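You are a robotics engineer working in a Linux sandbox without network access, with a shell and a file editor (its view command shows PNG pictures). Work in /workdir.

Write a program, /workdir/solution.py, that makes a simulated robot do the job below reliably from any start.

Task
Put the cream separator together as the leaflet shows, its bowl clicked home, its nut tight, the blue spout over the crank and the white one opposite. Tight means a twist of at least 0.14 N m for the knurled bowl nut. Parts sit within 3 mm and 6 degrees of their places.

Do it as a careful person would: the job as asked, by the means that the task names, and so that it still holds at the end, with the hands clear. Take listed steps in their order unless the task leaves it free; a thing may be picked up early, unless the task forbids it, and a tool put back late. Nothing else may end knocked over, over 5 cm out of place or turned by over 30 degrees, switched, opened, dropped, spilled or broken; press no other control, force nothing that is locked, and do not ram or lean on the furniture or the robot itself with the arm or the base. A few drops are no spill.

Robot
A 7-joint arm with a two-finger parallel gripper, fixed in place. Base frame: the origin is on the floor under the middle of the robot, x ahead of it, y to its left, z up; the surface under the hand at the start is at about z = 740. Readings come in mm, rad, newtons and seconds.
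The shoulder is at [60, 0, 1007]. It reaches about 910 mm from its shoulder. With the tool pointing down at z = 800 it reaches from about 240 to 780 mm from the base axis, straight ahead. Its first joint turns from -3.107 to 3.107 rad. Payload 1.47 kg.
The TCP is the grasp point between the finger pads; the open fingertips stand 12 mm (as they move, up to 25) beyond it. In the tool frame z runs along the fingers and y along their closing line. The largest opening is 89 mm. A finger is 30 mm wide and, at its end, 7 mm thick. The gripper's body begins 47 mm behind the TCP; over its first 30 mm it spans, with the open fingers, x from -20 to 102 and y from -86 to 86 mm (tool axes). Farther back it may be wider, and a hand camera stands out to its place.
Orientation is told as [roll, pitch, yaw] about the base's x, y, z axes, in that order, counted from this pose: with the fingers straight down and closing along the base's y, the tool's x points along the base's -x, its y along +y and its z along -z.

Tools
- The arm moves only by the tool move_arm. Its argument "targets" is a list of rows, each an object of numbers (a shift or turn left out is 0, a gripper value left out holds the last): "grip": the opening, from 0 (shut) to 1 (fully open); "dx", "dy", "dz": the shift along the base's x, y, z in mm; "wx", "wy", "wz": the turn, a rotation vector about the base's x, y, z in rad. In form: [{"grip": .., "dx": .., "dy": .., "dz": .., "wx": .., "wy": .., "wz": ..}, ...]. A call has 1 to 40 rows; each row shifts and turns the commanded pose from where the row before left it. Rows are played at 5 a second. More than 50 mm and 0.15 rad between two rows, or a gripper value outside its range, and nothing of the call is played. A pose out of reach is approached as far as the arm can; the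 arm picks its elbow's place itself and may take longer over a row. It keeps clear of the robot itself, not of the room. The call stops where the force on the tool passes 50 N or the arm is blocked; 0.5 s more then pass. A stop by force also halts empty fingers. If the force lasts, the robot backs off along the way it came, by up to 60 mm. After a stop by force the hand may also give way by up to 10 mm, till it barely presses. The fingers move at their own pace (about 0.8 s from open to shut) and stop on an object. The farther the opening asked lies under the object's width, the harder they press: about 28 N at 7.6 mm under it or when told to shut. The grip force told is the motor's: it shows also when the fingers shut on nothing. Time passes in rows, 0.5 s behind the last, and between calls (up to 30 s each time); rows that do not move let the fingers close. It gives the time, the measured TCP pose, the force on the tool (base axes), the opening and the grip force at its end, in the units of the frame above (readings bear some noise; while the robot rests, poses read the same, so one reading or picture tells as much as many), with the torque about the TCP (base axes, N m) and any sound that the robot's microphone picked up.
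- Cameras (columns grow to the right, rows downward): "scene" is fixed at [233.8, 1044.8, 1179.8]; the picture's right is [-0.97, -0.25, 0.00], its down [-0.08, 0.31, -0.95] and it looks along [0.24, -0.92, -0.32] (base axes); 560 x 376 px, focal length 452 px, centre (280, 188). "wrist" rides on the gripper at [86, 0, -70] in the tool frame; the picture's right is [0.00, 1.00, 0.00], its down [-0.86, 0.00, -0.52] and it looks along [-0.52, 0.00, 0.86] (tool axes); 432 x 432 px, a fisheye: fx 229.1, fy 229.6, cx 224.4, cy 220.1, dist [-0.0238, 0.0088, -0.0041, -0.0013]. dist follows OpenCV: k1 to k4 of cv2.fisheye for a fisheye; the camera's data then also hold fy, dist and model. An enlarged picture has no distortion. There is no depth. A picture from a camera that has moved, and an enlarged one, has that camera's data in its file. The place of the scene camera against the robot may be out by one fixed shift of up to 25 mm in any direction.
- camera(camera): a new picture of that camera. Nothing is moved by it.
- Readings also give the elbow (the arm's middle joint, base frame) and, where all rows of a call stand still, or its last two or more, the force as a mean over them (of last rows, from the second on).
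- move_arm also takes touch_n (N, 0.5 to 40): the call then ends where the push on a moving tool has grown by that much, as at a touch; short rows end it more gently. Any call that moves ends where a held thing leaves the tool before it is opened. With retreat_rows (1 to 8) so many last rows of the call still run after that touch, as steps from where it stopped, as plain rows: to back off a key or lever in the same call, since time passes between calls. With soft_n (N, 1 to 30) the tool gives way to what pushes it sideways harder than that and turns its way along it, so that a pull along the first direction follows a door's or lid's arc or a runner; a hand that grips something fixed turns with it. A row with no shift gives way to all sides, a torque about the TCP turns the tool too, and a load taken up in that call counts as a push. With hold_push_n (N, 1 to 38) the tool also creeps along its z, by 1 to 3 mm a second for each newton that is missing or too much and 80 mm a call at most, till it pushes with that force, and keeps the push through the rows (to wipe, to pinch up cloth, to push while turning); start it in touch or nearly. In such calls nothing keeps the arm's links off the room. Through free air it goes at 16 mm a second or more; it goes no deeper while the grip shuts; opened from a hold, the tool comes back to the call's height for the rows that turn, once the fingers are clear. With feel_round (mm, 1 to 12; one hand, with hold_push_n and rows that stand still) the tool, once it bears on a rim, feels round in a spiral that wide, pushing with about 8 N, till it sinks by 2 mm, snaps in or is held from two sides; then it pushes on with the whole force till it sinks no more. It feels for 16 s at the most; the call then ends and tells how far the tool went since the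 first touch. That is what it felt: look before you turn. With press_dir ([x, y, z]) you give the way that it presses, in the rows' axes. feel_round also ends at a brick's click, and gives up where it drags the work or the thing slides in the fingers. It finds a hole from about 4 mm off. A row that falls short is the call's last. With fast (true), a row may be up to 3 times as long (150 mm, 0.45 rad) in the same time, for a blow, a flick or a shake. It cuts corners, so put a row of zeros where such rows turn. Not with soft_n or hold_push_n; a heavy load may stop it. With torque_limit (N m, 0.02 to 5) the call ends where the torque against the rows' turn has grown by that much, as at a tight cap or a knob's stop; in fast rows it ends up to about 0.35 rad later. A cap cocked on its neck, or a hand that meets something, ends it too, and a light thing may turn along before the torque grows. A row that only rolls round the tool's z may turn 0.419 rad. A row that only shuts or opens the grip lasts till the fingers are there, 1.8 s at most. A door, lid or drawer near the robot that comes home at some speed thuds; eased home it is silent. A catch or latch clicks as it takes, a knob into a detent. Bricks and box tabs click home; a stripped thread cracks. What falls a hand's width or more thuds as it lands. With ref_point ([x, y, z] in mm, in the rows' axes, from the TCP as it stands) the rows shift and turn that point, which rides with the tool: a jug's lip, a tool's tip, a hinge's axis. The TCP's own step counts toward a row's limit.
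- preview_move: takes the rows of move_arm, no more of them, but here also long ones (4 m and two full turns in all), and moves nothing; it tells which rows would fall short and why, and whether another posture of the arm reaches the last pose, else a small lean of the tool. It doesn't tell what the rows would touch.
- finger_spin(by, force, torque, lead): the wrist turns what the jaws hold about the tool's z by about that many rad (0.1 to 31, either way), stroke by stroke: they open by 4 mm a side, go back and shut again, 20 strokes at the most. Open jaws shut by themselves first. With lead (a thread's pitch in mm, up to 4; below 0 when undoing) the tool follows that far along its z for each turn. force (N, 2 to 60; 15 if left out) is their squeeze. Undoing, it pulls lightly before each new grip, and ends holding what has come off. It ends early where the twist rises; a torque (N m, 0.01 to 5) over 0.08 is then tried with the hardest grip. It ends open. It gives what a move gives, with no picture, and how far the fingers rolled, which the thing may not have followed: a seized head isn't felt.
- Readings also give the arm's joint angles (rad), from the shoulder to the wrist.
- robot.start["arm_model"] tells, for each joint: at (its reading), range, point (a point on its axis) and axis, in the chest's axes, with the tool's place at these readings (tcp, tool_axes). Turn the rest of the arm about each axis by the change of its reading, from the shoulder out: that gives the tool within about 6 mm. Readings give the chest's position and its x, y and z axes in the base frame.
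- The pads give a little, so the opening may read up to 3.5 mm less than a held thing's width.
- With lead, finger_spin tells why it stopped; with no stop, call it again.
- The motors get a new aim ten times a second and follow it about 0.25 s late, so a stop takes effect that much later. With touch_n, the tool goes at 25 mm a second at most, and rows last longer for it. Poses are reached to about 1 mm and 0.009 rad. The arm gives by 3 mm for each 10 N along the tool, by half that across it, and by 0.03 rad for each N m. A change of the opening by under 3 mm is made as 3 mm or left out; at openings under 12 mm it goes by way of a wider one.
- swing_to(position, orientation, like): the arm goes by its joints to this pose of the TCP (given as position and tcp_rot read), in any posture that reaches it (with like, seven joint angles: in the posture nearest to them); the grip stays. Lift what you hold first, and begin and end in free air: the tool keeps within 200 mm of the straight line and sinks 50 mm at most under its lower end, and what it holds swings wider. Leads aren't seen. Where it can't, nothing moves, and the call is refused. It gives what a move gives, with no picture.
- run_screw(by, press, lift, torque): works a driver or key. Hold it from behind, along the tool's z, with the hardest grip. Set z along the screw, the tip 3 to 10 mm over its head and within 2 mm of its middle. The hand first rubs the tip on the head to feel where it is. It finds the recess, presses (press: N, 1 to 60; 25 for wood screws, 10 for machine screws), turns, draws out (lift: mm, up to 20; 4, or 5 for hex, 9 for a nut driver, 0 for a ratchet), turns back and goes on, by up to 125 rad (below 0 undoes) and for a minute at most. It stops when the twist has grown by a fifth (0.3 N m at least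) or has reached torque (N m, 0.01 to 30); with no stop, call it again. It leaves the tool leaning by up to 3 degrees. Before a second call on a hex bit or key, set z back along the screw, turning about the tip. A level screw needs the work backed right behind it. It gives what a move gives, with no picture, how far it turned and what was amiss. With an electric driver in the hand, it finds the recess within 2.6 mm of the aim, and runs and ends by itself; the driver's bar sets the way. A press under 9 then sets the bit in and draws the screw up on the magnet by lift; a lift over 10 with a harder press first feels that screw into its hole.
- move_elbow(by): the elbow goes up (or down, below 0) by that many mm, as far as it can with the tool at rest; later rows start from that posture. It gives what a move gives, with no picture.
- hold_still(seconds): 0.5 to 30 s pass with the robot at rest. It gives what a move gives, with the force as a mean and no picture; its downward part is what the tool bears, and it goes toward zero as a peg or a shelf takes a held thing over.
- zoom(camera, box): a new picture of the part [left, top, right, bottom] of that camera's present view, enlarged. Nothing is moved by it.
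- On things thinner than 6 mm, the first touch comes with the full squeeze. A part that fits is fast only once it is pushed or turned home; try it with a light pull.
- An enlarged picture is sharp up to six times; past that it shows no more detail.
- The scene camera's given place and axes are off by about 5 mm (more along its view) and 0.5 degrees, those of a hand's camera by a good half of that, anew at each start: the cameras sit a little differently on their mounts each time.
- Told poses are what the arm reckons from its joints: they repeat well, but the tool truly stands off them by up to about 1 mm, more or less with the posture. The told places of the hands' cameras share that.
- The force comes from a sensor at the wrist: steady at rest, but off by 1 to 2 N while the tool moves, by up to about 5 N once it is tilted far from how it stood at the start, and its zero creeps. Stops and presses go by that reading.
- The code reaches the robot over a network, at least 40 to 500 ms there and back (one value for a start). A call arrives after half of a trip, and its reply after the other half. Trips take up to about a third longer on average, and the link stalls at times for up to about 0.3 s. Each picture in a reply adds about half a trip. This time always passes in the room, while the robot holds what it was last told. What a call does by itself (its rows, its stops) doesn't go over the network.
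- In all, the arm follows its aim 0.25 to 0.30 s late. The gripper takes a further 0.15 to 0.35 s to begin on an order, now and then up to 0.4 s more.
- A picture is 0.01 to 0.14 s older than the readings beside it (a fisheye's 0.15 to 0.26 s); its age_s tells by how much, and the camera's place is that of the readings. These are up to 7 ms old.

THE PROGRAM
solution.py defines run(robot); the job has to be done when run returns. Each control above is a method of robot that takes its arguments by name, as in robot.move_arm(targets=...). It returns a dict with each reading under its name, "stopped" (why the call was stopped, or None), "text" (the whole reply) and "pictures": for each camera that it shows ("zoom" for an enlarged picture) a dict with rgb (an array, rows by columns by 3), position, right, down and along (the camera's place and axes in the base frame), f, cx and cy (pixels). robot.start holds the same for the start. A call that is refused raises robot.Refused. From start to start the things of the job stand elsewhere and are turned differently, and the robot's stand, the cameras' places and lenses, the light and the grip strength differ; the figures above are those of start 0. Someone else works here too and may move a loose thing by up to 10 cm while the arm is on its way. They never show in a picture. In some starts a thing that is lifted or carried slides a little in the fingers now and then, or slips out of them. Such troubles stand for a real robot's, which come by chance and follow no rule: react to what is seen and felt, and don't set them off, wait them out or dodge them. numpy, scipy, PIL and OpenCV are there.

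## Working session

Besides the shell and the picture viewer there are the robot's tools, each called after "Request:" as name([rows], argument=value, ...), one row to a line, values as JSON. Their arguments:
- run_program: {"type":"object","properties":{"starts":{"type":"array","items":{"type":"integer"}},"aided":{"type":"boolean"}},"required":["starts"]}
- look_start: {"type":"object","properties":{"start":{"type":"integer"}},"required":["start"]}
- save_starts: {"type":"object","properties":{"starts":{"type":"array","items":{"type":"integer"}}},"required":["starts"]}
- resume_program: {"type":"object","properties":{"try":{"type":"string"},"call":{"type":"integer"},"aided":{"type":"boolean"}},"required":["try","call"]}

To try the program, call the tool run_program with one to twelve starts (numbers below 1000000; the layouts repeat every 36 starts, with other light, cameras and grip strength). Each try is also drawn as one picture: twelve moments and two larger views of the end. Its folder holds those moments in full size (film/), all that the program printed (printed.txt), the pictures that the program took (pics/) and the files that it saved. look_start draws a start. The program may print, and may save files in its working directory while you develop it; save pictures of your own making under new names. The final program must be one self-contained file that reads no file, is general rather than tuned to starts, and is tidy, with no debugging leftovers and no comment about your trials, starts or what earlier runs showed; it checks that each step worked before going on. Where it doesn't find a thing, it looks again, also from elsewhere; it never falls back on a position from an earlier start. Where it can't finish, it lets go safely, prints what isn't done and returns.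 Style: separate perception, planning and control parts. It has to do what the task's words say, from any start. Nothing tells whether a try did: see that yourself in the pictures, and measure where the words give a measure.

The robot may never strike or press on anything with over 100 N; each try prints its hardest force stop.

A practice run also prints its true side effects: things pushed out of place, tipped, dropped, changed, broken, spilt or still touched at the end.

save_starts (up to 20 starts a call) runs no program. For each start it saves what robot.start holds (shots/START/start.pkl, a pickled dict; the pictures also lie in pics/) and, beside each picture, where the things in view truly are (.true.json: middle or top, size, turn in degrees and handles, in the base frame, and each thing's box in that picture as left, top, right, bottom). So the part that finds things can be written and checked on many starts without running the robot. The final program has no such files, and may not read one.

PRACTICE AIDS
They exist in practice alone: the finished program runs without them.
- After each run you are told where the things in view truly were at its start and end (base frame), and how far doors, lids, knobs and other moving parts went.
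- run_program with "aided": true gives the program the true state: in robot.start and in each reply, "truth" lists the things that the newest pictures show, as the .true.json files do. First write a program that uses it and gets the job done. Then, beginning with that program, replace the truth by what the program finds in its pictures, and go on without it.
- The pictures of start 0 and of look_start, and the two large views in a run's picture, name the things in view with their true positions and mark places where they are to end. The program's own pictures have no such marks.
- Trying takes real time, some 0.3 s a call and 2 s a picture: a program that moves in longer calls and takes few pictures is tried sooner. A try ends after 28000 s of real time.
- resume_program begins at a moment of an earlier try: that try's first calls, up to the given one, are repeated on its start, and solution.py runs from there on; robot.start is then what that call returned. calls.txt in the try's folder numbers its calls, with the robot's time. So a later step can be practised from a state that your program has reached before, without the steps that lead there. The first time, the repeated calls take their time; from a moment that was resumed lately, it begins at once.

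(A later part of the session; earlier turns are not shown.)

```bash
cd /workdir; cat dev/src/45_closeup.py dev/src/60_control.py
```

```text
# ======================================================================== perception: close looks

CLEAR_TUBE = 0.85


def by_score(thing):
    return thing.score


def is_clear(thing):
    """Whether enough of a thing's edges were found to trust its pose; the nut's knurl blurs its own."""
    return thing.score > (0.36 if thing.kind == "nut" else 0.55)


class Fitter:
    """Fits one part's shape to some pictures, within a slack of so many mm (for each axis) and rad."""

    def __init__(self, kind, pictures, shapes=STANDING):
        self.kind, self.shape, self.pictures = kind, shapes[kind], pictures

    def refined(self, pose, shift, tilt, reach=1.5):
        return Thing(self.kind, *fit(self.shape, pose, self.pictures, [*shift, tilt, tilt, 0], reach))

    def polished(self, thing, shift, tilt):
        """Rims that lie side by side can trap a fit, so it is begun anew from all round while that makes it clearer."""
        for _ in range(4):
            middle = Pose(middle_of(thing), thing.pose.R)
            sight = unit(middle.p - self.pictures[0].camera.p)
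            steps = [1.5 * axis for axis in np.eye(3)] + [1.5 * sight, 3.5 * sight]
            moves = [Pose(sign * step * np.sign(shift)) for step in steps for sign in (-1, 1)]
            moves += [middle @ Pose([0, 0, 0], R) @ middle.inverse() for R in tilts([tilt], 4) if tilt]
            other = max((self.refined(move @ thing.pose, shift, tilt) for move in moves), key=by_score)
            thing, gain = max(thing, other, key=by_score), other.score - thing.score
            if gain < 0.01:
                break
        return thing

    def best_of(self, poses, shifts, tolerance, shift, tilt):
        """Tries the poses under all the shifts and gives the clearest fit that the first, or the likeliest few, lead to."""
        tries = sorted((best_shift(self.shape, pose, shifts, self.pictures, tolerance) for pose in poses),
                       key=lambda entry: -entry[1])
        starts = poses[:1] + [pose for pose, score in tries[:4] if score > 0.1]
        best = max((self.refined(pose, shift, tilt) for pose in starts), key=by_score)
        return self.polished(best, shift, tilt) if tries[0][1] > 0.1 else best._replace(score=0.0)


def locate(thing, pictures):
    """A thing at rest, as it is seen near the pose where it is believed to be."""
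    fitter, propped = Fitter(thing.kind, pictures), thing.pose.tilt > 0.005
    found = fitter.best_of([thing.pose], square(10, 1.0), 0.7, [2, 2, 2 * propped], 0.05 * propped)
    if found.score < 0.7 and (thing.kind != "nut" or not is_clear(found)):
        plain = thing.pose.R if is_fallen(thing.pose) else turn_onto(thing.pose.axis, UP) @ thing.pose.R
        poses = [resting(fitter.shape, R @ plain, floor_under(thing), middle_of(thing))
                 for R in tilts((0, 0.1, 0.22, 0.36), 10)]
        sight = middle_of(thing) - pictures[0].camera.p
        shifts = np.vstack([square(12, 1.5) + rise * sight / sight[2] for rise in (-7, 0, 7)])
        other = fitter.best_of(poses, shifts, 1.0, [2, 2, 2], 0.06)
        found = other if other.score > found.score + 0.1 else found
    if thing.kind in MARKED and is_clear(found):
        turned, clearness = find_turn(found, pictures)
        found = turned if clearness > CLEAR_TUBE else found
    return found


def locate_tipped_ring(ring, pictures):
    """The ring once it has been pushed off its stand at one side."""
    poses = [resting(SHAPES["ring"], R, TABLE_Z, ring.pose.p) for R in tilts((0, 0.2, 0.3, 0.4), 12)]
    poses += [Pose(ring.pose.p + UP * 1.5, R) for R in tilts((0.07,), 8)] + [ring.pose]
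    return Fitter("ring", pictures).best_of(poses, square(24, 1.5), 1.0, [2, 2, 2], 0.06)


def rib_bearing(ring, picture):
    """The bearing of a rib of the ring's stand: the ribs' wood is redder than the table's."""
    angles = np.radians(np.arange(0, 360, 2.0))
    redness = picture.tints()[..., 0] - picture.tints()[..., 1]
    eye, votes = picture.camera.p - ring.pose.p, np.zeros(len(angles))
    for radius, height in ((28, 0), (29.3, 0), (35, -3), (35, -6), (35, -9)):
        spots = np.c_[radius * np.cos(angles), radius * np.sin(angles), np.full(len(angles), height)]
        sight = spots[:, None] + np.arange(1, 30, 0.5)[:, None] * unit(eye - spots)[:, None]
        seen = RING_ON_STAND.distance(sight.reshape(-1, 3)).reshape(len(spots), -1).min(1) > 0.4
        seen &= picture.shows(ring.pose.p + spots)
        values = sample(redness, picture.project(ring.pose.p + spots))
        sides = np.maximum(np.roll(values, 6), np.roll(values, -6))
        votes += np.clip(values - sides, -0.05, 0.15) * (seen & np.roll(seen, 6) & np.roll(seen, -6))
    votes = sum(np.roll(votes.reshape(4, -1).sum(0), k) for k in range(-2, 3))
    return float(angles[votes.argmax()])


def locate_held(held, picture):
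    """A part's pose in the tool's frame. It is looked for where it was, then wherever it may have slid;
    the farther that is, the clearer it has to be."""
    def worth(thing):
        return thing.score - 0.03 * min(np.linalg.norm(middle_of(thing) - middle_of(believed)), 4)

    fitter, believed = Fitter(held.kind, [picture], SHAPES), held._replace(pose=picture.tool @ held.pose)
    found = fitter.refined(believed.pose, [0.7, 0.7, 0.7], 0.012, 0.5)
    if found.score < held.score - 0.04:
        pads = Pose([0, 0, finger_reach(picture.gap) - 5])
        swings = [[0, angle, 0] for angle in (0, 0.06, -0.06, 0.13, -0.13, 0.22, -0.22, 0.35, -0.35)]
        swings += [[angle, 0, 0] for angle in (0.04, -0.04, 0.1, -0.1, 0.17, -0.17, 0.26, -0.26)]
        poses = [picture.tool @ pads.turned(turn(swing)) @ pads.inverse() @ held.pose for swing in swings]
        slides = lattice(np.arange(-12, 13), [-1.5, 0, 1.5], np.arange(-10, 17)) @ picture.tool.R.T
        found = max(found, fitter.polished(found, [2, 2, 2], 0.04),
                    fitter.best_of(poses, slides, 0.7, [2, 2, 2], 0.04), key=worth)
    return found._replace(pose=picture.tool.inverse() @ found.pose)


def locate_on_machine(kind, seat, pictures):
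    """A part on the machine's axis: on its seat, or else caught higher up or askew. A spout has to show its tube."""
    fitter = Fitter(kind, pictures)
    found = fitter.best_of([seat], lattice([-1, 0, 1], [-1, 0, 1], np.arange(-1, 2.1, 0.5)), 0.5, [1, 1, 1.5], 0.03)
    if found.score < 0.65 or not is_home(found, seat):
        poses = [seat.turned(R) for R in tilts((0, 0.1, 0.22), 8)]
        shifts = lattice(np.arange(-6, 7, 1.5), np.arange(-6, 7, 1.5), np.arange(-1, 16, 1.5))
        higher = fitter.best_of([seat], lattice([-1, 0, 1], [-1, 0, 1], np.arange(2, 70)), 0.7, [2, 2, 2], 0.05)
        for other in (higher, fitter.best_of(poses, shifts, 1.0, [2, 2, 2], 0.06)):
            found = other if other.score > found.score + 0.08 else found
    if kind in MARKED and is_clear(found):
        found, clearness = find_turn(found, pictures)
        found = found._replace(score=found.score * (clearness > CLEAR_TUBE))
    return found


def is_home(thing, seat):
    """Whether a part sits well within the 3 mm and 6 degrees that the job allows."""
    offset = seat.inverse() @ thing.pose
    turned = abs(bearing(offset.R[:, 0])) if thing.kind in MARKED else 0.0
    play = 1.4 if thing.kind == "disc" else 2.0
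    return abs(offset.p[2]) < play and apart(middle_of(thing), seat.p) < 2.4 and offset.tilt < 0.06 and turned < 0.045


def lies_between(thing, low, high):
    """Whether a part is home on a seat that may be anywhere between these two."""
    return is_home(thing, Pose([*low.p[:2], np.clip(thing.pose.p[2], low.p[2], high.p[2])], low.R))


class Scene:
    """What is known of the table: the machine, the parts on it, those that lie about, and what is in the way."""

    def __init__(self, body, pictures):
        self.body, self.machine, self.ground = body, body.pose, Ground(pictures)
        self.loose, self.mounted, self.mistakes, self.pegs, self.stand = [], [], [], [], None
        self.update(pictures)
        self.ground.fence_off(self.loose + [body])

    def update(self, pictures, astray=False):
        """Drops the parts that new pictures leave in doubt, and looks in them for all that are missing."""
        self.loose = [thing for thing in self.loose if not is_in_doubt(thing, pictures)]
        self.loose += survey(pictures, self.ground, self.missing(), self.loose + [self.body], self.mistakes, astray)
        self.note_rack()

    def is_waiting(self, thing):
        """Whether a part sits level on its peg, in its socket or on its stand."""
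        height = thing.pose.p[2] - TABLE_Z - REST_HEIGHT.get(thing.kind, math.inf)
        astray = thing.kind == "ring" and self.ground.over_rack(thing.pose.p[None])[0]
        return abs(height) < 3.5 and thing.pose.tilt < 0.15 and not astray

    def note_rack(self):
        """Places the rack by the parts that wait on it, unless its known pegs account for them."""
        waiting = [thing for thing in self.loose if self.is_waiting(thing) and thing.kind != "ring"]
        if sum(all(apart(thing.pose.p, peg.p) > 12 for peg in self.pegs) for thing in waiting) > 1:
            self.pegs, self.ground.rack = [Pose([*thing.pose.p[:2], TABLE_Z]) for thing in waiting], rack_under(waiting)

    def missing(self):
        return Counter(ORDER) - Counter(thing.kind for thing in self.loose + self.mounted)

    def is_sure_of(self, kind):
        return not self.missing()[kind] and all(thing.score > FAIR_SCORE for thing in self.loose if thing.kind == kind)

    def next_of(self, kind):
        """The loose part of this kind that lies nearest to the machine, or None."""
        return min((thing for thing in self.loose if thing.kind == kind),
                   key=lambda thing: apart(thing.pose.p, self.machine.p), default=None)

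    def forget(self, thing):
        self.loose = [other for other in self.loose if other is not thing]

    def seat(self, kind):
        """Where the next part of this kind belongs."""
        height = SEATS[kind].home + DISC_PITCH * sum(thing.kind == kind for thing in self.mounted)
        return self.machine @ Pose(UP * height, turn(UP * SEATS[kind].turn))

    def top(self):
        """The height of the highest thing on the table, which is the machine with what is on it."""
        return max(thing.pose.p[2] + SHAPES[thing.kind].height for thing in self.loose + self.mounted + [self.body])

    def obstacles(self, but=None):
        """All that the hand keeps clear of, but for a thing that it is after and the peg or stand that bears it."""
        things = [thing for thing in self.loose + self.mounted + [self.body] if thing is not but]
        holders = [(PEG, peg) for peg in self.pegs] + [(STAND, self.stand)] * bool(self.stand)
        return ([(OUTLINES.get(thing.kind, SHAPES[thing.kind]), thing.pose) for thing in things]
                + [(shape, pose) for shape, pose in holders if not but or apart(pose.p, but.pose.p) > 0.8 * shape.radius]
                + [self.ground.rack] * bool(self.ground.rack) + [(self.ground, Pose([0, 0, 0]))])


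# ======================================================================== control: the arm and its camera

class Trouble(Exception):
    """A step that cannot be done."""


class Lost(Exception):
    """A part is not at the place where it was believed to be, or has left the fingers there."""

    def __init__(self, place):
        super().__init__("a part has gone astray")
        self.place = place


class Arm:
    """Moves the tool and keeps track of where it is told to be (aim) and where it is (pose)."""

    OPENING = 88.8

    def __init__(self, robot):
        self.robot, self.model = robot, ArmModel(robot.start)
        self.read(robot.start)
        self.aim, self.aimed_gap = self.pose, self.gap

    def read(self, reply):
        self.pose = Pose(reply["position"], Rotation.from_euler("xyz", reply["tcp_rot"]).as_matrix() @ TOOL_DOWN)
        self.gap, self.force = reply["finger_gap"], np.array(reply["ft_force"], float)
        self.reply, self.settled = reply, False
        return reply

    def swing(self, goal):
        """Goes to a pose through free air, by the joints or else straight; tells whether it got there."""
        joints = self.model.solve(goal)
        if joints is None:
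            raise Trouble("a pose is out of reach")
        angles = Rotation.from_matrix(goal.R @ TOOL_DOWN).as_euler("xyz")
        try:
            self.read(self.robot.swing_to(position=goal.p.tolist(), orientation=angles.tolist(), like=joints.tolist()))
            self.aim = goal
        except self.robot.Refused:
            self.move(goal)
        arrived = np.linalg.norm(self.pose.p - goal.p) < 8
        self.aim = self.aim if arrived else self.pose
        return arrived

    def move(self, goal, step=40.0, gap=None, rest=0, **options):
        """Goes straight to a pose, in rows of this length; tells whether it got there without a stop."""
        shift, rotation = goal.p - self.aim.p, turn_vector(goal.R @ self.aim.R.T)
        count = int(np.clip(math.ceil(max(np.linalg.norm(shift) / step, np.linalg.norm(rotation) / 0.12)), 1, 40 - rest))
        row = dict(zip(("dx", "dy", "dz", "wx", "wy", "wz"), (np.r_[shift, rotation] / count).tolist()))
        if gap is not None:
            row["grip"], self.aimed_gap = float(np.clip(gap / self.OPENING, 0, 1)), gap
        reply = self.read(self.robot.move_arm(targets=[row] * count + [{"dz": 0.0}] * rest, **options))
        if not reply["stopped"]:
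            self.aim = goal
        elif "row's line" in reply["stopped"]:
            share = np.clip((self.pose.p - self.aim.p) @ shift / max(shift @ shift, 1e-9), 0, 1)
            self.aim = Pose(self.aim.p + share * shift, turn(share * rotation) @ self.aim.R)
        else:
            self.aim = self.pose
        return not reply["stopped"]

    def shift(self, by, **options):
        return self.move(self.aim.shifted(by), **options)

    def set_gap(self, gap):
        self.move(self.aim, gap=gap, rest=1)

    def is_empty(self):
        """Whether the fingers have shut on nothing, or what they held has just left them."""
        return self.gap < self.aimed_gap + 1.5 or "left the tool" in (self.reply.get("stopped") or "")

    def spin(self, by, torque):
        """Screws the nut on (or off, below 0); tells whether the twist rose to the torque."""
        reply = self.read(self.robot.finger_spin(by=by, force=15, torque=torque, lead=math.copysign(THREAD_PITCH, by)))
        self.aim = self.pose
        return "torque asked for" in (reply["stopped"] or "")


class Eye:
    """Takes enlarged pictures with the wrist camera."""

    def __init__(self, robot, arm):
        self.robot, self.arm, self.rig = robot, arm, Rig()
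        self.lens = robot.start["pictures"]["wrist"]
        self.size = np.array(np.shape(self.lens["rgb"])[1::-1])

    def zoom(self, middle, half):
        if not self.arm.settled:
            time.sleep(0.3)
            self.arm.settled = True
        middle = np.clip(middle, half, self.size - half)
        box = [int(round(v)) for v in (*(middle - half), *(middle + half))]
        data = self.robot.zoom(camera="wrist", box=box)["pictures"]["zoom"]
        return Picture(data, self.rig, self.arm.pose, self.arm.gap)

    def look_ahead(self):
        """A wide picture of what lies before the fingers."""
        return self.zoom(np.array([self.lens["cx"], self.lens["cy"] - 25]), np.array([110, 110]))

    def look_at(self, points, margin):
        """A picture that shows these points and so many mm round them, as far as they lie before the camera."""
        lens, local = self.lens, (self.arm.pose @ MOUNT).inverse().apply(points)
        angle = np.arctan2(np.linalg.norm(local[:, :2], axis=1), local[:, 2])[:, None]
        bent = angle * (1 + sum(k * angle ** (2 * n + 2) for n, k in enumerate(lens["dist"])))
        spots = bent * unit(local[:, :2]) * [lens["f"], lens["fy"]]
        border = lens["f"] * margin / np.linalg.norm(local.mean(0))
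        low, high = np.maximum(spots.min(0) - border, [-160, -160]), np.minimum(spots.max(0) + border, [160, 75])
        return self.zoom([lens["cx"], lens["cy"]] + (low + high) / 2, np.maximum((high - low) / 2, 36))
```

```bash
cd /workdir; cat dev/src/50_planning.py
```

```text
# ======================================================================== planning

class ArmModel:
    """The arm's joints, to tell what it reaches and in which posture (with the elbow up)."""

    MOVED = [0, 1, 3, 4, 5, 6]

    def __init__(self, start):
        model, chest = start["arm_model"], np.array(start["chest position"])
        self.zero, self.limits = np.array(model["at"]), np.array(model["range"])
        self.points, self.axes = np.array(model["point"]) + chest, unit(np.array(model["axis"]))
        self.tool = Pose(np.array(model["tcp"]) + chest, np.array(model["tool_axes"]).T)
        self.shoulder = self.points[1]

    def outward(self, place):
        """The bearing of a place from the shoulder."""
        return bearing(place - self.shoulder)

    def forward(self, joints):
        """The tool's pose at these joint angles, and each joint's point and axis."""
        moved, points, axes = Pose([0, 0, 0]), [], []
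        for point, axis, rotation in zip(self.points, self.axes, turn(self.axes * (joints - self.zero)[:, None])):
            points.append(moved.apply(point))
            axes.append(moved.R @ axis)
            moved = moved @ Pose(point - rotation @ point, rotation)
        return moved @ self.tool, np.array(points), np.array(axes)

    def solve(self, pose):
        """The joint angles that give this pose with room to spare, or None."""
        outward = self.outward(pose.p)
        joints = np.array([outward, 0.3, 0, 1.6, 0, 1.3, wrap(outward - bearing(pose.R[:, 0]))])
        for _ in range(30):
            tool, points, axes = self.forward(joints)
            error = np.r_[pose.p - tool.p, 300 * turn_vector(pose.R @ tool.R.T)]
            if np.linalg.norm(error) < 0.5:
                inside = np.all(joints > self.limits[:, 0] + 0.1) and np.all(joints < self.limits[:, 1] - 0.1)
                return joints if inside and joints[3] > 0.6 else None
            jacobian = np.c_[np.cross(axes, tool.p - points), 300 * axes].T[:, self.MOVED]
            step = np.linalg.solve(jacobian.T @ jacobian + 100 * np.eye(6), jacobian.T @ error)
            joints[self.MOVED] += step * min(1, 0.5 / np.abs(step).max())
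        return None

    def reaches(self, *poses):
        return all(self.solve(pose) is not None for pose in poses)


def hand_points(gap):
    """Points over the hand at this opening, in the tool's frame."""
    tip, half = finger_reach(gap), gap / 2
    finger = np.vstack([lattice([-15, -5, 5, 15], [0, 7], [0, -14, -28, -41]), lattice([-7, 7], [14], [-12, -26, -41]),
                        lattice([-14, 0, 14], [20], [-48]), lattice([-7, 7], [32], [-58]),
                        lattice([-7, 7], [46], [-68, -85])]) + [0, half, tip]
    return np.vstack([finger, finger * [1, -1, 1],
                      lattice(np.linspace(-25, 25, 5), np.linspace(-52, 52, 9), [-46]),
                      lattice([-32, 0, 32], [-52, -26, 0, 26, 52], [-75, -110, -155]),
                      lattice([-60, -45], [-18, 0, 18], [-75, -118]),
                      lattice([75, 92, 108], [-16, 0, 16], [-62, -100]), lattice([55], [0], [-105]),
                      lattice([-45, 0, 45], [-45, 0, 45], [-200, -280])])


def clearance(points, obstacles):
    return min((float(solid.distance(pose.inverse().apply(points)).min()) for solid, pose in obstacles), default=math.inf)


# How each part is taken: the height of the fingertips over its foot, its width there, how much wider the
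# fingers come down, and for a part that is pinched by its wall that wall's radius and the fingers' slope.
Grip = namedtuple("Grip", "tips width spare wall slope", defaults=(0.0, 0.0))
GRIPS = {
    "base": Grip(20, 17.8, 22),
    "ring": Grip(-2.6, 8.5, 9, 28.4, 0.45),
    "carrier": Grip(18, 24.6, 16),
    "disc": Grip(-4, 54, 12),
    "top disc": Grip(13.5, 31, 14),
    "hood": Grip(12, 67.8, 16),
    "nut": Grip(3.5, 31.4, 14),
    "white spout": Grip(38.5, 6, 7, 54.5),
    "blue spout": Grip(21, 6, 7, 54.5),
    "chamber": Grip(28, 6, 9, 40.5),
    "float": Grip(11, 13, 16),
    "tank": Grip(58, 6, 11, 73, 0.14),
    "plug": Grip(84, 21.6, 18),
}
RING_SPAN = Grip(-3, 70, 14)
RING_PUSH = Grip(0.9, 76, 0)

# The same for a thin part that lies flat, and for the waist of one that has fallen over.
FLAT_GRIPS = {"disc": Grip(0, 54, 6), "ring": Grip(0, 8.5, 9, 30.5)}
WAISTS = {"base": Grip(45, 17.8, 22), "carrier": Grip(28, 24.6, 16), "disc": Grip(0.7, 54, 12),
          "top disc": Grip(0.7, 54, 12), "hood": Grip(16, 67.8, 16), "nut": Grip(8.5, 31.4, 14),
          "float": Grip(4, 70, 14), "plug": Grip(94, 21.6, 18)}
TIPS = (0, 0.15, 0.3, 0.45, 0.6, 0.75, -0.15, -0.3)
HOVER = 55.0


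class Grasp(namedtuple("Grasp", "grip heading tip side")):
    """A way to take a thing: with the camera toward the heading, the fingers tipped that way by an angle,
    and (for a wall) the thing's middle to one side of them."""

    aside = 6.0

    @property
    def opening(self):
        return self.grip.width + self.grip.spare

    @property
    def cost(self):
        return 12 * abs(self.tip) + 3 * (self.tip != 0)

    def serves_to_mount(self, kind):
        return True

    def pose(self, thing):
        """The tool's pose. Tipped fingers bear on a thing near their lower corners, but on a wall in their middle."""
        grip, out = self.grip, level(self.heading + self.side * math.pi / 2)
        R = lean(bearing(-out), grip.slope) @ lean(self.heading, self.tip) @ tool_axes(self.heading)
        aside = 0 if grip.wall else self.aside
        contact = grip.wall * out + UP * (grip.tips + (15 - aside) * math.sin(abs(self.tip)) * (grip.tips >= 0))
        end = contact + aside * np.sign(self.tip) * R[:, 0]
        return Pose(thing.pose.p, turn_onto(UP, thing.pose.axis)) @ Pose(end - R[:, 2] * finger_reach(grip.width), R)

    def hover(self, thing, room=HOVER):
        """Where the tool waits with so much room under the fingers."""
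        pose, shape = self.pose(thing), SHAPES[thing.kind]
        over = shape.radius + 10 if is_fallen(thing.pose) else shape.height - self.grip.tips
        return pose.shifted(way_out(pose, thing.pose) * (over + room))

    def sweep(self, thing):
        """Points over the open hand on its last way down."""
        pose = self.pose(thing)
        points = pose.apply(hand_points(self.opening))
        return np.vstack([points + way_out(pose, thing.pose) * rise for rise in (0, 25, 55)])


class FlatGrasp(Grasp):
    """Fingers that stand on what the thing lies on. Tipped onto their corners, their pads come lowest."""

    aside, cost = 13.0, 35.0

    def serves_to_mount(self, kind):
        return kind != "ring"

    def pose(self, thing):
        return super().pose(thing._replace(pose=Pose([*thing.pose.p[:2], floor_under(thing)])))

    def sweep(self, thing):
        return np.maximum(super().sweep(thing), [-math.inf, -math.inf, floor_under(thing) + 6])


class FallenGrasp(Grasp):
    """Fingers that close level on a fallen thing's waist. The farther they are tipped, the farther they can right it."""

    @property
    def cost(self):
        return -20 * self.tip

    def serves_to_mount(self, kind):
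        return kind == "plug"

    def pose(self, thing):
        R = lean(self.heading, self.tip) @ tool_axes(self.heading)
        waist = thing.pose.apply([0, 0, self.grip.tips])
        return Pose(waist + R @ [9 * np.sign(self.tip), 0, 5 - finger_reach(self.grip.width)], R)


def way_out(tool, part):
    """The direction in which open fingers come off a part: up its axis, as far as their pads allow."""
    closing, up = tool.R[:, 1], UP if is_fallen(part) else part.axis
    return unit(up - (up @ closing) * closing)


def grasps_round(grip, outward, tips=TIPS, style=Grasp):
    return [style(grip, heading, tip, side) for heading in outward + np.linspace(-2.75, 2.75, 23)
            for tip in tips for side in ((1, -1) if grip.wall else (0,))]


def grasps_for(model, thing):
    """The grasps that come into question for a thing as it lies."""
    kind, tilt, outward = thing.kind, thing.pose.tilt, model.outward(thing.pose.p)
    if is_fallen(thing.pose):
        tips = [tip for tip in (0, 0.3, 0.6, 0.75, 0.9, 1.0, 1.08) if tip < tilt - 0.55]
        if tilt > 2.95:
            return grasps_round(WAISTS[kind], outward, tips, FallenGrasp)
        foot = bearing(-thing.pose.axis)
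        return [FallenGrasp(WAISTS[kind], foot, tip, 0) for tip in tips] + [FallenGrasp(WAISTS[kind], foot + math.pi, 0, 0)]
    if kind == "ring":
        high = bearing(-thing.pose.axis)
        grasps = [Grasp(GRIPS[kind], high - side * math.pi / 2, 0, side) for side in (-1, 1) if tilt > 0.15]
    else:
        grasps = grasps_round(GRIPS[kind], outward)
    if kind in FLAT_GRIPS and floor_under(thing) < TABLE_Z + RACK_HEIGHT + 3:
        grasps += grasps_round(FLAT_GRIPS[kind], outward, [0] if kind == "ring" else [0.55, 0.75], FlatGrasp)
    return grasps


def plan_grasp(model, thing, grasps, obstacles, usable=lambda grasp, held: True):
    """The grasp with most room for the hand and least cost, among those that the arm reaches and that
    usable (given the part in the tool's frame) accepts; or None."""
    outward = model.outward(thing.pose.p)
    near = [(solid, pose) for solid, pose in obstacles if solid.distance(pose.inverse().apply([thing.pose.p]))[0] < 260]
    near += [(shape, thing.pose @ at) for shape, at in model_of(thing.kind).attachments]
    options = []
    for grasp in grasps:
        points = grasp.sweep(thing)
        room = min(clearance(points, near), 40)
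        worth = min(room, 8) + 0.25 * min(room, 30) - grasp.cost - abs(wrap(grasp.heading - outward))
        if points[:, 2].min() > TABLE_Z and room > -1:
            options.append((worth, grasp))
    for _, grasp in sorted(options, key=lambda entry: -entry[0]):
        pose = grasp.pose(thing)
        if model.reaches(pose, grasp.hover(thing)) and usable(grasp, thing._replace(pose=pose.inverse() @ thing.pose)):
            return grasp
    return None


HEADINGS = (0, 0.8, -0.8, 1.6, -1.6, 2.4, -2.4)


def mounted_pose(model, held, seat):
    """The pose of a held part on its seat, turned as suits the arm unless it has a tube (which the camera has to see);
    None where the arm cannot bring it there."""
    if held.kind in MARKED:
        poses = [seat] if held.pose.R[0, 0] > 0.3 else []
    else:
        turns = [tool_axes(model.outward(seat.p) + heading) @ held.pose.R for heading in HEADINGS]
        poses = [Pose(seat.p, turn_onto(R[:, 2], UP) @ R) for R in turns if R[2, 2] > 0.5]
    for pose in poses:
        tool = pose @ held.pose.inverse()
        if model.reaches(tool, tool.shifted(UP * 130)):
            return pose
    return None


def poses_on_spot(model, held, spot):
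    """Poses in which the hand may set a part down on a spot, the most nearly upright (for the plug: lying) first."""
    wanted, poses = FALLEN_TILTS["plug"][0] * (held.kind == "plug"), []
    for heading in model.outward(spot) + np.array(HEADINGS):
        turns = [lean(heading, tip) @ tool_axes(heading) @ held.pose.R for tip in np.arange(-1.0, 1.01, 0.04)]
        turns += [turn_onto(R[:, 2], UP) @ R for R in turns if R[2, 2] > 0.85][:1]
        poses += [resting(SHAPES[held.kind], R, TABLE_Z, spot) for R in turns]
    return sorted(poses, key=lambda pose: round(abs(pose.tilt - wanted), 2))


def poses_on_stand(model, held, stand):
    """Poses in which the held ring leans on its stand, with the pinched wall uppermost."""
    for heading in model.outward(stand.p) + np.array(HEADINGS):
        ring = Pose([0, 0, 0], tool_axes(heading)) @ held.pose
        far = unit(ring.p * [1, 1, 0])
        R = turn(np.cross(UP, far) * 0.33) @ turn_onto(ring.axis, UP) @ ring.R
        yield resting(SHAPES["ring"], R, TABLE_Z, stand.p + 20 * far)


def plan_set_down(model, held, gap, poses, obstacles):
    """The first of these poses of a held part that the arm reaches with the hand clear of all else, or None."""
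    bulk = hand_points(gap)[hand_points(gap)[:, 2] < finger_reach(gap) - 30]
    for pose in poses:
        tool = pose @ held.pose.inverse()
        points = tool.apply(bulk)
        if points[:, 2].min() > TABLE_Z + 4 and clearance(points, obstacles) > 10:
            if model.reaches(tool, tool.shifted(UP * 80)):
                return pose
    return None


def plan_climb(model, pose, load, height, radius, obstacles):
    """How the tool gets its load (points in its frame) over a height and within a radius of the shoulder:
    straight up as far as it reaches, then inward. Gives the room on that way and its two poses."""
    rise = max(0.0, height - pose.apply(load)[:, 2].min())
    ups = (pose.shifted(UP * rise * share) for share in np.linspace(1, 0, 9))
    knee = next((up for up in ups if model.reaches(up)), pose)
    outward, inward = model.outward(pose.p), max(0.0, apart(pose.p, model.shoulder) - radius)
    best = (-math.inf, knee, None)
    for aside in (0, 60, -60, 120, -120):
        top = pose.shifted(UP * rise - inward * level(outward) + aside * level(outward + math.pi / 2))
        if model.reaches(top):
            way = [knee.apply(load) + share * (top.p - knee.p) for share in np.linspace(0.2, 1, 7)]
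            best = max(best, (clearance(np.vstack(way), obstacles), knee, top), key=lambda entry: min(entry[0], 15))
        if best[0] > 15:
            break
    return best


def plan_route(model, start, goal, load, height, obstacles):
    """Four poses: two that lead up from the start, and two that lead down to the goal. Between the middle ones
    the arm swings with its load over the given height."""
    best = (-math.inf, None)
    for radius in (620, 540, 460, 400):
        up, down = (plan_climb(model, pose, load, height, radius, obstacles) for pose in (start, goal))
        if up[2] and down[2]:
            first, last = model.solve(up[2]), model.solve(down[2])
            path = [model.forward(first + share * (last - first))[0] for share in np.linspace(0, 1, 25)]
            room = min(clearance(np.vstack([pose.apply(load) for pose in path]), obstacles), up[0], down[0])
            best = max(best, (room, [up[1], up[2], down[2], down[1]]), key=lambda entry: entry[0])
            if room > 15:
                break
    return best[1]


# Views over the table, as (bearing from the shoulder, distance, height, outward lean).
OVERVIEW = ([(a, 430, 1070, 0.3) for a in (0.95, 0.48, 0, -0.45, -0.9)]
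            + [(-0.78, 590, 1060, 0.62)] + [(a, 630, 1060, 0.54) for a in (-0.5, -0.17, 0.17, 0.55, 0.95)])
SECOND_OVERVIEW = ([(a, 560, 1040, 0.45) for a in (0.95, 0.7, 0.38, 0.05, -0.3, -0.65)]
                   + [(a, 410, 1030, 0.15) for a in (-0.95, -0.65, -0.25, 0.2, 0.65, 1.05)])


def views_of(model, place):
    """Two views of the table round a place."""
    outward, distance = model.outward(place), apart(place, model.shoulder)
    tip = float(np.interp(distance, [380, 520, 750], [0.05, 0.3, 0.54]))
    return [(outward + side, float(np.clip(distance - 100, 410, 630)), 1060, tip) for side in (-0.1, 0.1)]


def view_pose(model, view, least_height=0.0):
    angle, distance, height, tip = view
    place = model.shoulder * [1, 1, 0] + distance * level(angle) + max(height, least_height) * UP
    return Pose(place, lean(angle, tip) @ tool_axes(angle))


def plan_free_spots(model, ground, radius, obstacles):
    """A few places on the bare table, in easy reach, with much room for a part and the hand; the best first."""
    places, spots = ground.places[::3, ::3].reshape(-1, 3), []
    wood = ground.at(ground.STEP * cv2.distanceTransform(ground.bare, cv2.DIST_L2, 5), places)
    reach = np.linalg.norm((places - model.shoulder)[:, :2], axis=1)
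    room = np.min([solid.distance(pose.inverse().apply(places + UP * rise))
                   for solid, pose in obstacles for rise in (10, 90)], axis=0) - radius
    margin = np.minimum(wood, places[:, 0] - ground.edge - 20) - radius
    fit_for_it = (margin > 15) & (room > 10) & (reach > 360) & (reach < 660) & (np.abs(places[:, 1]) < 520)
    worth = np.minimum(room, 100) - 0.1 * np.abs(reach - 520)
    for place in places[fit_for_it][np.argsort(-worth[fit_for_it])]:
        if len(spots) < 6 and all(apart(place, spot) > 60 for spot in spots):
            spots.append(place)
    return spots
```

```bash
cd /workdir; cat dev/src/70_handling.py dev/src/80_job.py
```

```text
# ======================================================================== control: handling one part

NUDGES = [np.zeros(3)] + [1.1 * level(k * 2.4) for k in range(6)]


class Handler:
    """Finds, takes, carries and sets down single parts. What it holds is kept in the tool's frame."""

    def __init__(self, arm, eye, scene):
        self.arm, self.eye, self.scene, self.model = arm, eye, scene, arm.model
        self.held = self.grasp = None

    # ---- going about

    def check_hold(self):
        if self.held and self.arm.is_empty():
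            self.held = None
            raise Lost(self.arm.pose.p)

    def move(self, goal, **options):
        arrived = self.arm.move(goal, **options)
        self.check_hold()
        return arrived

    def shift(self, by, **options):
        return self.move(self.arm.aim.shifted(by), **options)

    def load(self, gap):
        """Points over the hand and what it holds."""
        points = hand_points(gap)
        return np.vstack([points, self.held.pose.apply(model_of(self.held.kind).skin())]) if self.held else points

    def travel(self, goal, gap=None):
        """Goes up, swings over and comes down to a pose."""
        arm, load = self.arm, self.load(max(self.arm.gap, gap or 0))
        route = plan_route(self.model, arm.aim, goal, load, self.scene.top() + 35, self.scene.obstacles())
        if route is None:
            raise Trouble("the arm finds no way to a place")
        for k, pose in enumerate(route + [goal]):
            arrived = arm.swing(pose) if k == 2 else np.linalg.norm(pose.p - arm.aim.p) < 0.5 or arm.move(pose)
            self.check_hold()
            if not arrived:
                raise Trouble("the arm was stopped on its way")
            if k == 2 and gap is not None and abs(gap - arm.gap) > 1.5:
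                arm.set_gap(gap)

    # ---- looking

    def picture_of(self, thing, margin):
        return self.eye.look_at(thing.pose.apply(model_of(thing.kind).skin()), margin)

    def look_for(self, kind, place=None):
        """Looks for the parts that are missing: from over a place first, then over the whole table, twice."""
        scene, pictures = self.scene, []
        for views in ([] if place is None else [views_of(self.model, place)]) + [SECOND_OVERVIEW, OVERVIEW]:
            for view in views:
                self.travel(view_pose(self.model, view, scene.top() + 75), Arm.OPENING)
                pictures.append(self.eye.look_ahead())
            scene.update(pictures, astray=True)
            if scene.is_sure_of(kind):
                break
        if not scene.next_of(kind):
            raise Trouble(f"the {kind} is not to be seen")

    def find(self, kind):
        if not self.scene.next_of(kind):
            self.look_for(kind)
        return self.scene.next_of(kind)

    def see(self, thing):
        """Looks at a loose part from where the hand is and notes where it lies."""
        picture = self.picture_of(thing, 14)
        seen = locate(thing, [picture])
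        self.scene.forget(thing)
        if not is_clear(seen):
            self.scene.mistakes.append(thing)
            raise Lost(thing.pose.p)
        self.scene.loose.append(seen)
        return seen, picture

    def see_on_machine(self, kind, seat):
        """Looks for a part on the machine from where the hand is and, unless it is home, from two more sides."""
        pictures = [self.picture_of(Thing(kind, seat), 15)]
        seen = locate_on_machine(kind, seat, pictures)
        if not (is_clear(seen) and is_home(seen, seat)):
            height = max(self.scene.top(), seat.p[2] + SHAPES[kind].height) + 75
            outward = self.model.outward(seat.p)
            facing = wrap(bearing(seat.R[:, 0]) - outward) * (kind in MARKED)
            for heading in outward + np.clip([facing - 1, facing + 1], -2.7, 2.7):
                self.travel(Pose([*seat.p[:2], height], tool_axes(heading)), Arm.OPENING)
                pictures.append(self.eye.look_at(seat.apply(SHAPES[kind].skin()), 25 + 45 * (kind in MARKED)))
            seen = locate_on_machine(kind, seat, pictures[1:])
        return seen if is_clear(seen) and seen.pose.p[2] > seat.p[2] - 2 else None

    def see_held(self):
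        """Notes how the part lies in the fingers; gives its pose in the base frame."""
        picture = self.picture_of(self.held._replace(pose=self.arm.pose @ self.held.pose), 12)
        seen = locate_held(self.held, picture)
        if not is_clear(seen):
            raise Lost(self.put_aside())
        self.held = seen
        return picture.tool @ seen.pose

    # ---- taking

    def go_over(self, thing, grasps, obstacles, usable=lambda grasp, held: True):
        """Chooses a grasp and goes over the thing with it."""
        self.grasp = plan_grasp(self.model, thing, grasps, obstacles, usable)
        if self.grasp is None:
            raise Trouble(f"the hand cannot get at the {thing.kind}")
        self.travel(self.grasp.hover(thing), self.grasp.opening)

    def hover_over(self, thing, grasps, usable=lambda grasp, held: True):
        """Goes over a loose part; gives it as seen from there, and the picture."""
        self.go_over(thing, grasps, self.scene.obstacles(but=thing), usable)
        return self.see(thing)

    def reach_round(self, thing):
        """Comes down by touch till the open fingers stand round the thing; gives it as seen from there."""
        goal, hover = self.grasp.pose(thing), self.grasp.hover(thing)
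        self.move(self.grasp.hover(thing, 12))
        self.move(goal, step=5, touch_n=4)
        try:
            seen, _ = self.see(thing)
            if np.linalg.norm(self.arm.pose.p - goal.p) > 2.5 or apart(middle_of(seen), middle_of(thing)) > 2:
                raise Lost(thing.pose.p)
        except Lost:
            self.move(hover)
            raise
        return seen

    def shut_on(self, thing):
        """Shuts the fingers on a part. For one that lies flat they are pressed down, and shut just enough to hold it."""
        arm, width, flat = self.arm, self.grasp.grip.width, isinstance(self.grasp, FlatGrasp)
        if flat:
            arm.shift(-UP * 6, step=2, touch_n=2)
            arm.shift(-UP * 6, step=2)
        arm.set_gap(width - 5 if flat else 0)
        if flat:
            arm.shift(UP * 6, step=3)
        self.scene.forget(thing)
        if abs(arm.gap - width) > 4 or arm.is_empty():
            arm.set_gap(self.grasp.opening)
            self.move(self.grasp.hover(thing))
            raise Lost(thing.pose.p)
        self.held = Thing(thing.kind, arm.pose.inverse() @ thing.pose)

    def pick_up(self, thing):
        """Takes a part and lifts it. One that has not fallen over is taken so that it can be mounted."""
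        seat = self.scene.seat(thing.kind)

        def usable(grasp, held):
            return isinstance(grasp, FallenGrasp) or mounted_pose(self.model, held, seat)

        for _ in range(2):
            believed, (thing, _) = thing, self.hover_over(thing, grasps_for(self.model, thing), usable)
            if believed.pose.axis @ thing.pose.axis > 0.995 and abs(floor_under(believed) - floor_under(thing)) < 4:
                break
        self.shut_on(self.reach_round(thing))
        if not self.shift(UP * 25, step=5, touch_n=15):
            raise Trouble(f"the {thing.kind} is stuck")
        on_machine = apart(thing.pose.p, seat.p) < 60
        self.shift(UP * max(35, on_machine * (self.scene.top() - 10 - thing.pose.p[2])))
        self.see_held()

    # ---- setting down

    def foot(self):
        return (self.arm.pose @ self.held.pose).p[2]

    def sink_to(self, height, step, touch=3):
        """Lowers the part till its foot is at a height or it touches."""
        return self.shift(UP * (height - (self.arm.aim @ self.held.pose).p[2]), step=step, touch_n=touch)

    def line_up(self, target, tolerance):
        """Brings the part to a pose by sight."""
        for _ in range(3):
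            pose = self.see_held()
            R = target.R if self.held.kind in MARKED else turn_onto(pose.axis, target.axis) @ pose.R
            if apart(pose.p, target.p) < tolerance and np.linalg.norm(turn_vector(R @ pose.R.T)) < 0.03 * tolerance:
                break
            self.move(Pose(target.p, R) @ pose.inverse() @ self.arm.aim)

    def bring_over(self, target, height):
        """Carries the part over the machine and down to where its foot is at this height over its target."""
        def at(z):
            return Pose([*target.p[:2], z], target.R)

        clear = max(self.scene.top() + 15, height)
        self.travel(at(clear) @ self.held.pose.inverse())
        if clear > height + 10:
            self.line_up(at(clear), 1.2)
        if clear > height:
            self.sink_to(height, 5)
        self.line_up(at(height), 0.45)

    def target_on(self, seat):
        """The held part's pose on its seat. A part that is held badly for that is put aside, to be taken anew."""
        target = mounted_pose(self.model, self.held, seat)
        if target is None or not self.grasp.serves_to_mount(self.held.kind):
            raise Lost(self.put_aside())
        return target

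    def lower_onto(self, seat):
        """Lowers the part onto its seat. Where it catches on the way, it is lifted and tried a little aside."""
        target, ready = self.target_on(seat), TABLE_Z + SEATS[self.held.kind].entry + 7
        self.bring_over(target, ready)
        for nudge in NUDGES:
            under = self.foot() - self.arm.pose.apply(hand_points(self.arm.gap))[:, 2].min()
            stop = seat.p[2] + max(-2.5, under - 0.5)
            if ready < stop + 20 or self.sink_to(stop + 12, 4):
                self.sink_to(stop, 2)
            if self.foot() < max(stop, seat.p[2]) + 2.5:
                return
            self.shift(UP * (ready - self.foot()), step=10)
            self.line_up(Pose([*(target.p + nudge)[:2], ready], target.R), 0.45)
        raise Lost(self.put_aside())

    def release(self):
        """Eases off any push on the part, opens the fingers a little and draws them off it."""
        if self.arm.force[2] > 1.2:
            self.shift(UP * min(0.5 * self.arm.force[2] + 0.5, 3), step=2)
        grip, part = self.grasp.grip, self.arm.pose @ self.held.pose
        rise = SHAPES[self.held.kind].height - grip.tips + 50
        self.held = None
        self.arm.set_gap(grip.width + 0.7 * grip.spare)
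        self.shift(way_out(self.arm.pose, part) * rise)

    def put_aside(self):
        """Sets the held part down where it can be taken anew, and gives that place:
        the ring against its stand, any other part on a free spot of the table."""
        held, scene, obstacles = self.held, self.scene, self.scene.obstacles()
        self.shift(UP * max(5.0, min(scene.top() + 15 - self.foot(), 120)), step=5, touch_n=12)
        choices = [poses_on_stand(self.model, held, scene.stand)] if held.kind == "ring" and scene.stand else []
        spots = plan_free_spots(self.model, scene.ground, SHAPES[held.kind].radius + 10, obstacles)
        for poses in choices + [poses_on_spot(self.model, held, spot) for spot in spots]:
            target = plan_set_down(self.model, held, self.arm.gap, poses, obstacles)
            if target:
                self.travel(target.shifted(UP * 25) @ held.pose.inverse())
                self.shift(-UP * 32, step=3, touch_n=3)
                self.release()
                return target.p
        raise Trouble(f"there is no room to set the {held.kind} down")


# ======================================================================== control: the job

ATTEMPTS = 7
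NUT_TORQUE = 0.25


class Job:
    def __init__(self, robot):
        self.arm = Arm(robot)
        self.model, self.eye = self.arm.model, Eye(robot, self.arm)
        self.scene = self.hand = None

    def do(self):
        self.get_ready()
        for kind in ORDER:
            self.mount(kind)

    # ---- getting to know the table

    def look_over(self, views):
        pictures = []
        for view in views:
            self.arm.swing(view_pose(self.model, view))
            pictures.append(self.eye.look_ahead())
            learn_wood(pictures[-1])
        return pictures

    def calibrate_on(self, body):
        """Looks at the machine from all round; that tells how the camera sits and where the spindle is."""
        top, pictures = body.pose.apply([0, 0, 130]), []
        rim = body.pose.apply(SHAPES["body"].skin())
        for k, angle in enumerate(np.linspace(-2.6, 2.6, 6)):
            self.arm.swing(Pose(top + UP * (120, 70)[k % 2], tool_axes(self.model.outward(top) + angle)))
            pictures.append(self.eye.look_at(rim[rim[:, 2] > TABLE_Z + 110], 12))
        self.arm.shift(UP * 110)
        pose, share = calibrate(self.eye.rig, SHAPES["body"], body.pose, pictures)
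        return Thing("body", pose, share)

    def get_ready(self):
        """Finds the machine, calibrates the camera on it, then finds the parts."""
        pictures = []
        for views in (OVERVIEW, SECOND_OVERVIEW):
            pictures += self.look_over(views)
            found = survey(pictures, Ground(pictures), Counter(["body"]))
            body = self.calibrate_on(found[0]) if found else None
            if body and is_clear(body):
                break
        else:
            raise Trouble("the separator's body is not to be seen")
        for picture in pictures:
            picture.place()
        self.scene = Scene(with_turn(body, pictures), pictures)
        if self.scene.missing():
            self.scene = Scene(self.scene.body, pictures + self.look_over(SECOND_OVERVIEW))
        self.hand = Handler(self.arm, self.eye, self.scene)

    # ---- mounting a part

    def mount(self, kind):
        """Puts the next part of a kind in its place, beginning anew as often as it goes astray."""
        fasten = {"base": self.click_base, "nut": self.tighten_nut}.get(kind)
        seat = self.scene.seat(kind)
        rest = seat.shifted(UP * SEATS[kind].proud)
        for _ in range(ATTEMPTS):
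            try:
                thing = self.hand.find(kind)
                if not lies_between(thing, seat, rest):
                    self.set_on(thing, rest)
                    thing = self.note_on_machine(kind, rest)
                if fasten and lies_between(thing, seat, rest):
                    fastened = fasten(thing)
                    thing = self.note_on_machine(kind, seat)
                    if not fastened:
                        continue
                if is_home(thing, seat):
                    self.scene.forget(thing)
                    self.scene.mounted.append(thing)
                    return
            except Lost as lost:
                self.recover(kind, rest, lost)
        raise Trouble(f"the {kind} could not be put in its place")

    def note_on_machine(self, kind, seat):
        thing = self.hand.see_on_machine(kind, seat)
        if thing is None:
            raise Lost(seat.p)
        self.scene.loose.append(thing)
        return thing

    def recover(self, kind, seat, lost):
        """Finds a part again; one that fell near the machine may have come to rest on it."""
        if apart(lost.place, seat.p) < 130:
            self.hand.shift(UP * 50)
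            thing = self.hand.see_on_machine(kind, seat)
            if thing:
                self.scene.loose.append(thing)
                return
        self.hand.look_for(kind, lost.place)

    def set_on(self, thing, seat):
        hand = self.hand
        if thing.kind != "ring":
            hand.pick_up(thing)
            hand.lower_onto(seat)
            hand.release()
        elif apart(thing.pose.p, seat.p) < 25:
            self.nudge_ring(thing, seat)
        else:
            for _ in range(3):
                thing = self.tip_ring(thing) if self.scene.is_waiting(thing) else thing
            hand.pick_up(thing)
            self.lay_ring(seat)

    # ---- the ring

    def tip_ring(self, ring):
        """The stand leaves no room for a finger inside the ring. So the ring is raised at one side, between two
        ribs, and pushed across till it leans on the stand. Gives the ring as it lies then."""
        hand = self.hand
        ring, picture = hand.hover_over(ring, grasps_round(RING_SPAN, self.model.outward(ring.pose.p), [0]))
        if not self.scene.is_waiting(ring):
            return ring
        self.scene.stand = Pose([*ring.pose.p[:2], TABLE_Z])
        between = rib_bearing(ring, picture) + math.pi / 4
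        ring, _ = hand.hover_over(ring, [Grasp(RING_SPAN, between + k * math.pi / 2, 0, 0) for k in range(4)])
        ring = hand.reach_round(ring)
        self.arm.set_gap(RING_SPAN.width - 4)
        across = self.arm.aim.R[:, 1]
        hinge = Pose(ring.pose.p - 26 * across)
        self.arm.move(hinge.turned(turn(np.cross(across, UP) * 0.14)) @ hinge.inverse() @ self.arm.aim)
        self.arm.shift(-15.5 * across, step=4)
        self.arm.set_gap(80)
        self.arm.shift(UP * 40)
        seen = locate_tipped_ring(ring, [hand.picture_of(ring, 30)])
        self.scene.forget(ring)
        if not is_clear(seen):
            raise Lost(ring.pose.p)
        self.scene.loose.append(seen)
        return seen

    def lay_ring(self, seat):
        """Hooks the ring's far side over the bowl's shoulder first, then draws the near side across."""
        hand = self.hand
        flat = hand.target_on(seat)
        far = unit((flat.p - (flat @ hand.held.pose.inverse()).p) * [1, 1, 0])
        hand.bring_over(flat.turned(turn(np.cross(UP, far) * 0.09)).shifted(1.5 * far), seat.p[2] + 14)
        hand.sink_to(seat.p[2] + 4.2, 2, touch=2)
        hand.shift(-1.8 * far, touch_n=2)
        hand.release()

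    def nudge_ring(self, ring, seat):
        """A ring that has caught on the bowl's shoulder is pushed in with a finger's corner where it sticks out."""
        hand, offset = self.hand, (ring.pose.p - seat.p) * [1, 1, 0]
        out = unit(offset + 10 * ring.pose.axis * [1, 1, 0])
        edge = ring.pose.p[2] - SHAPES["ring"].radius * (ring.pose.axis @ out)
        flat = Thing("ring", Pose([*ring.pose.p[:2], max(edge, seat.p[2])]))
        pushes = [Grasp(RING_PUSH, bearing(out) + side * math.pi / 2, tip, 0) for side in (-1, 1) for tip in (0.6, 0.75)]
        self.scene.forget(ring)
        hand.go_over(flat, pushes, self.scene.obstacles())
        hand.move(hand.grasp.hover(flat, 12))
        hand.move(hand.grasp.pose(flat), step=3, touch_n=2)
        hand.shift(-(offset @ out + 3.8) * out, step=2, touch_n=2)
        hand.shift(UP * 10 + 2 * out)
        hand.shift(UP * 50)

    # ---- the two parts that are made fast

    def reach_round_upright(self, thing):
        """Brings the upright fingers round a part that sits on the spindle's axis."""
        hand, centred = self.hand, thing._replace(pose=Pose([*self.scene.machine.p[:2], thing.pose.p[2]]))
        hand.grasp = Grasp(GRIPS[thing.kind], self.model.outward(centred.pose.p), 0, 0)
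        hand.travel(hand.grasp.hover(centred), hand.grasp.opening)
        self.scene.forget(thing)
        hand.move(hand.grasp.hover(centred, 12))
        if not hand.move(hand.grasp.pose(centred), step=5, touch_n=4):
            hand.move(hand.grasp.hover(centred))
            raise Lost(centred.pose.p)
        return centred

    def click_base(self, base):
        """Pushes the bowl's base down its spindle; tells whether it then holds against a light pull."""
        hand, outward = self.hand, level(self.model.outward(base.pose.p))
        hand.shut_on(self.reach_round_upright(base))
        for force in (33, 40):
            if hand.shift(-40 * UP - 4 * outward, step=2, touch_n=force):
                hand.move(self.arm.pose)
            fast = not hand.shift(UP * 10, step=1, touch_n=6)
            if fast:
                break
            hand.shift(-UP * 14, step=2, touch_n=4)
        hand.release()
        return fast

    def tighten_nut(self, nut):
        """Runs the nut down its thread; tells whether its twist rose to the torque that makes it tight."""
        self.reach_round_upright(nut)
        tight = any(self.arm.spin(25, NUT_TORQUE) for _ in range(4))
        self.arm.shift(UP * 60)
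        return tight

    # ---- ending

    def stand_clear(self):
        """Sets down what is held and takes the hand away from the work."""
        if self.hand.held:
            self.hand.put_aside()
        self.hand.travel(view_pose(self.model, (0.0, 400, 1150, 0.0), self.scene.top() + 110))

    def left_undone(self):
        return ORDER[len(self.scene.mounted) if self.scene else 0:]


def run(robot):
    job = Job(robot)
    try:
        job.do()
    except (Trouble, Lost, robot.Refused) as trouble:
        print(f"Stopped: {trouble}. Not in place: {', '.join(job.left_undone())}.")
    else:
        print("The separator is put together.")
    if job.hand:
        try:
            job.stand_clear()
        except (Trouble, Lost, robot.Refused) as trouble:
            print(f"The hand could not be taken clear: {trouble}.")
```

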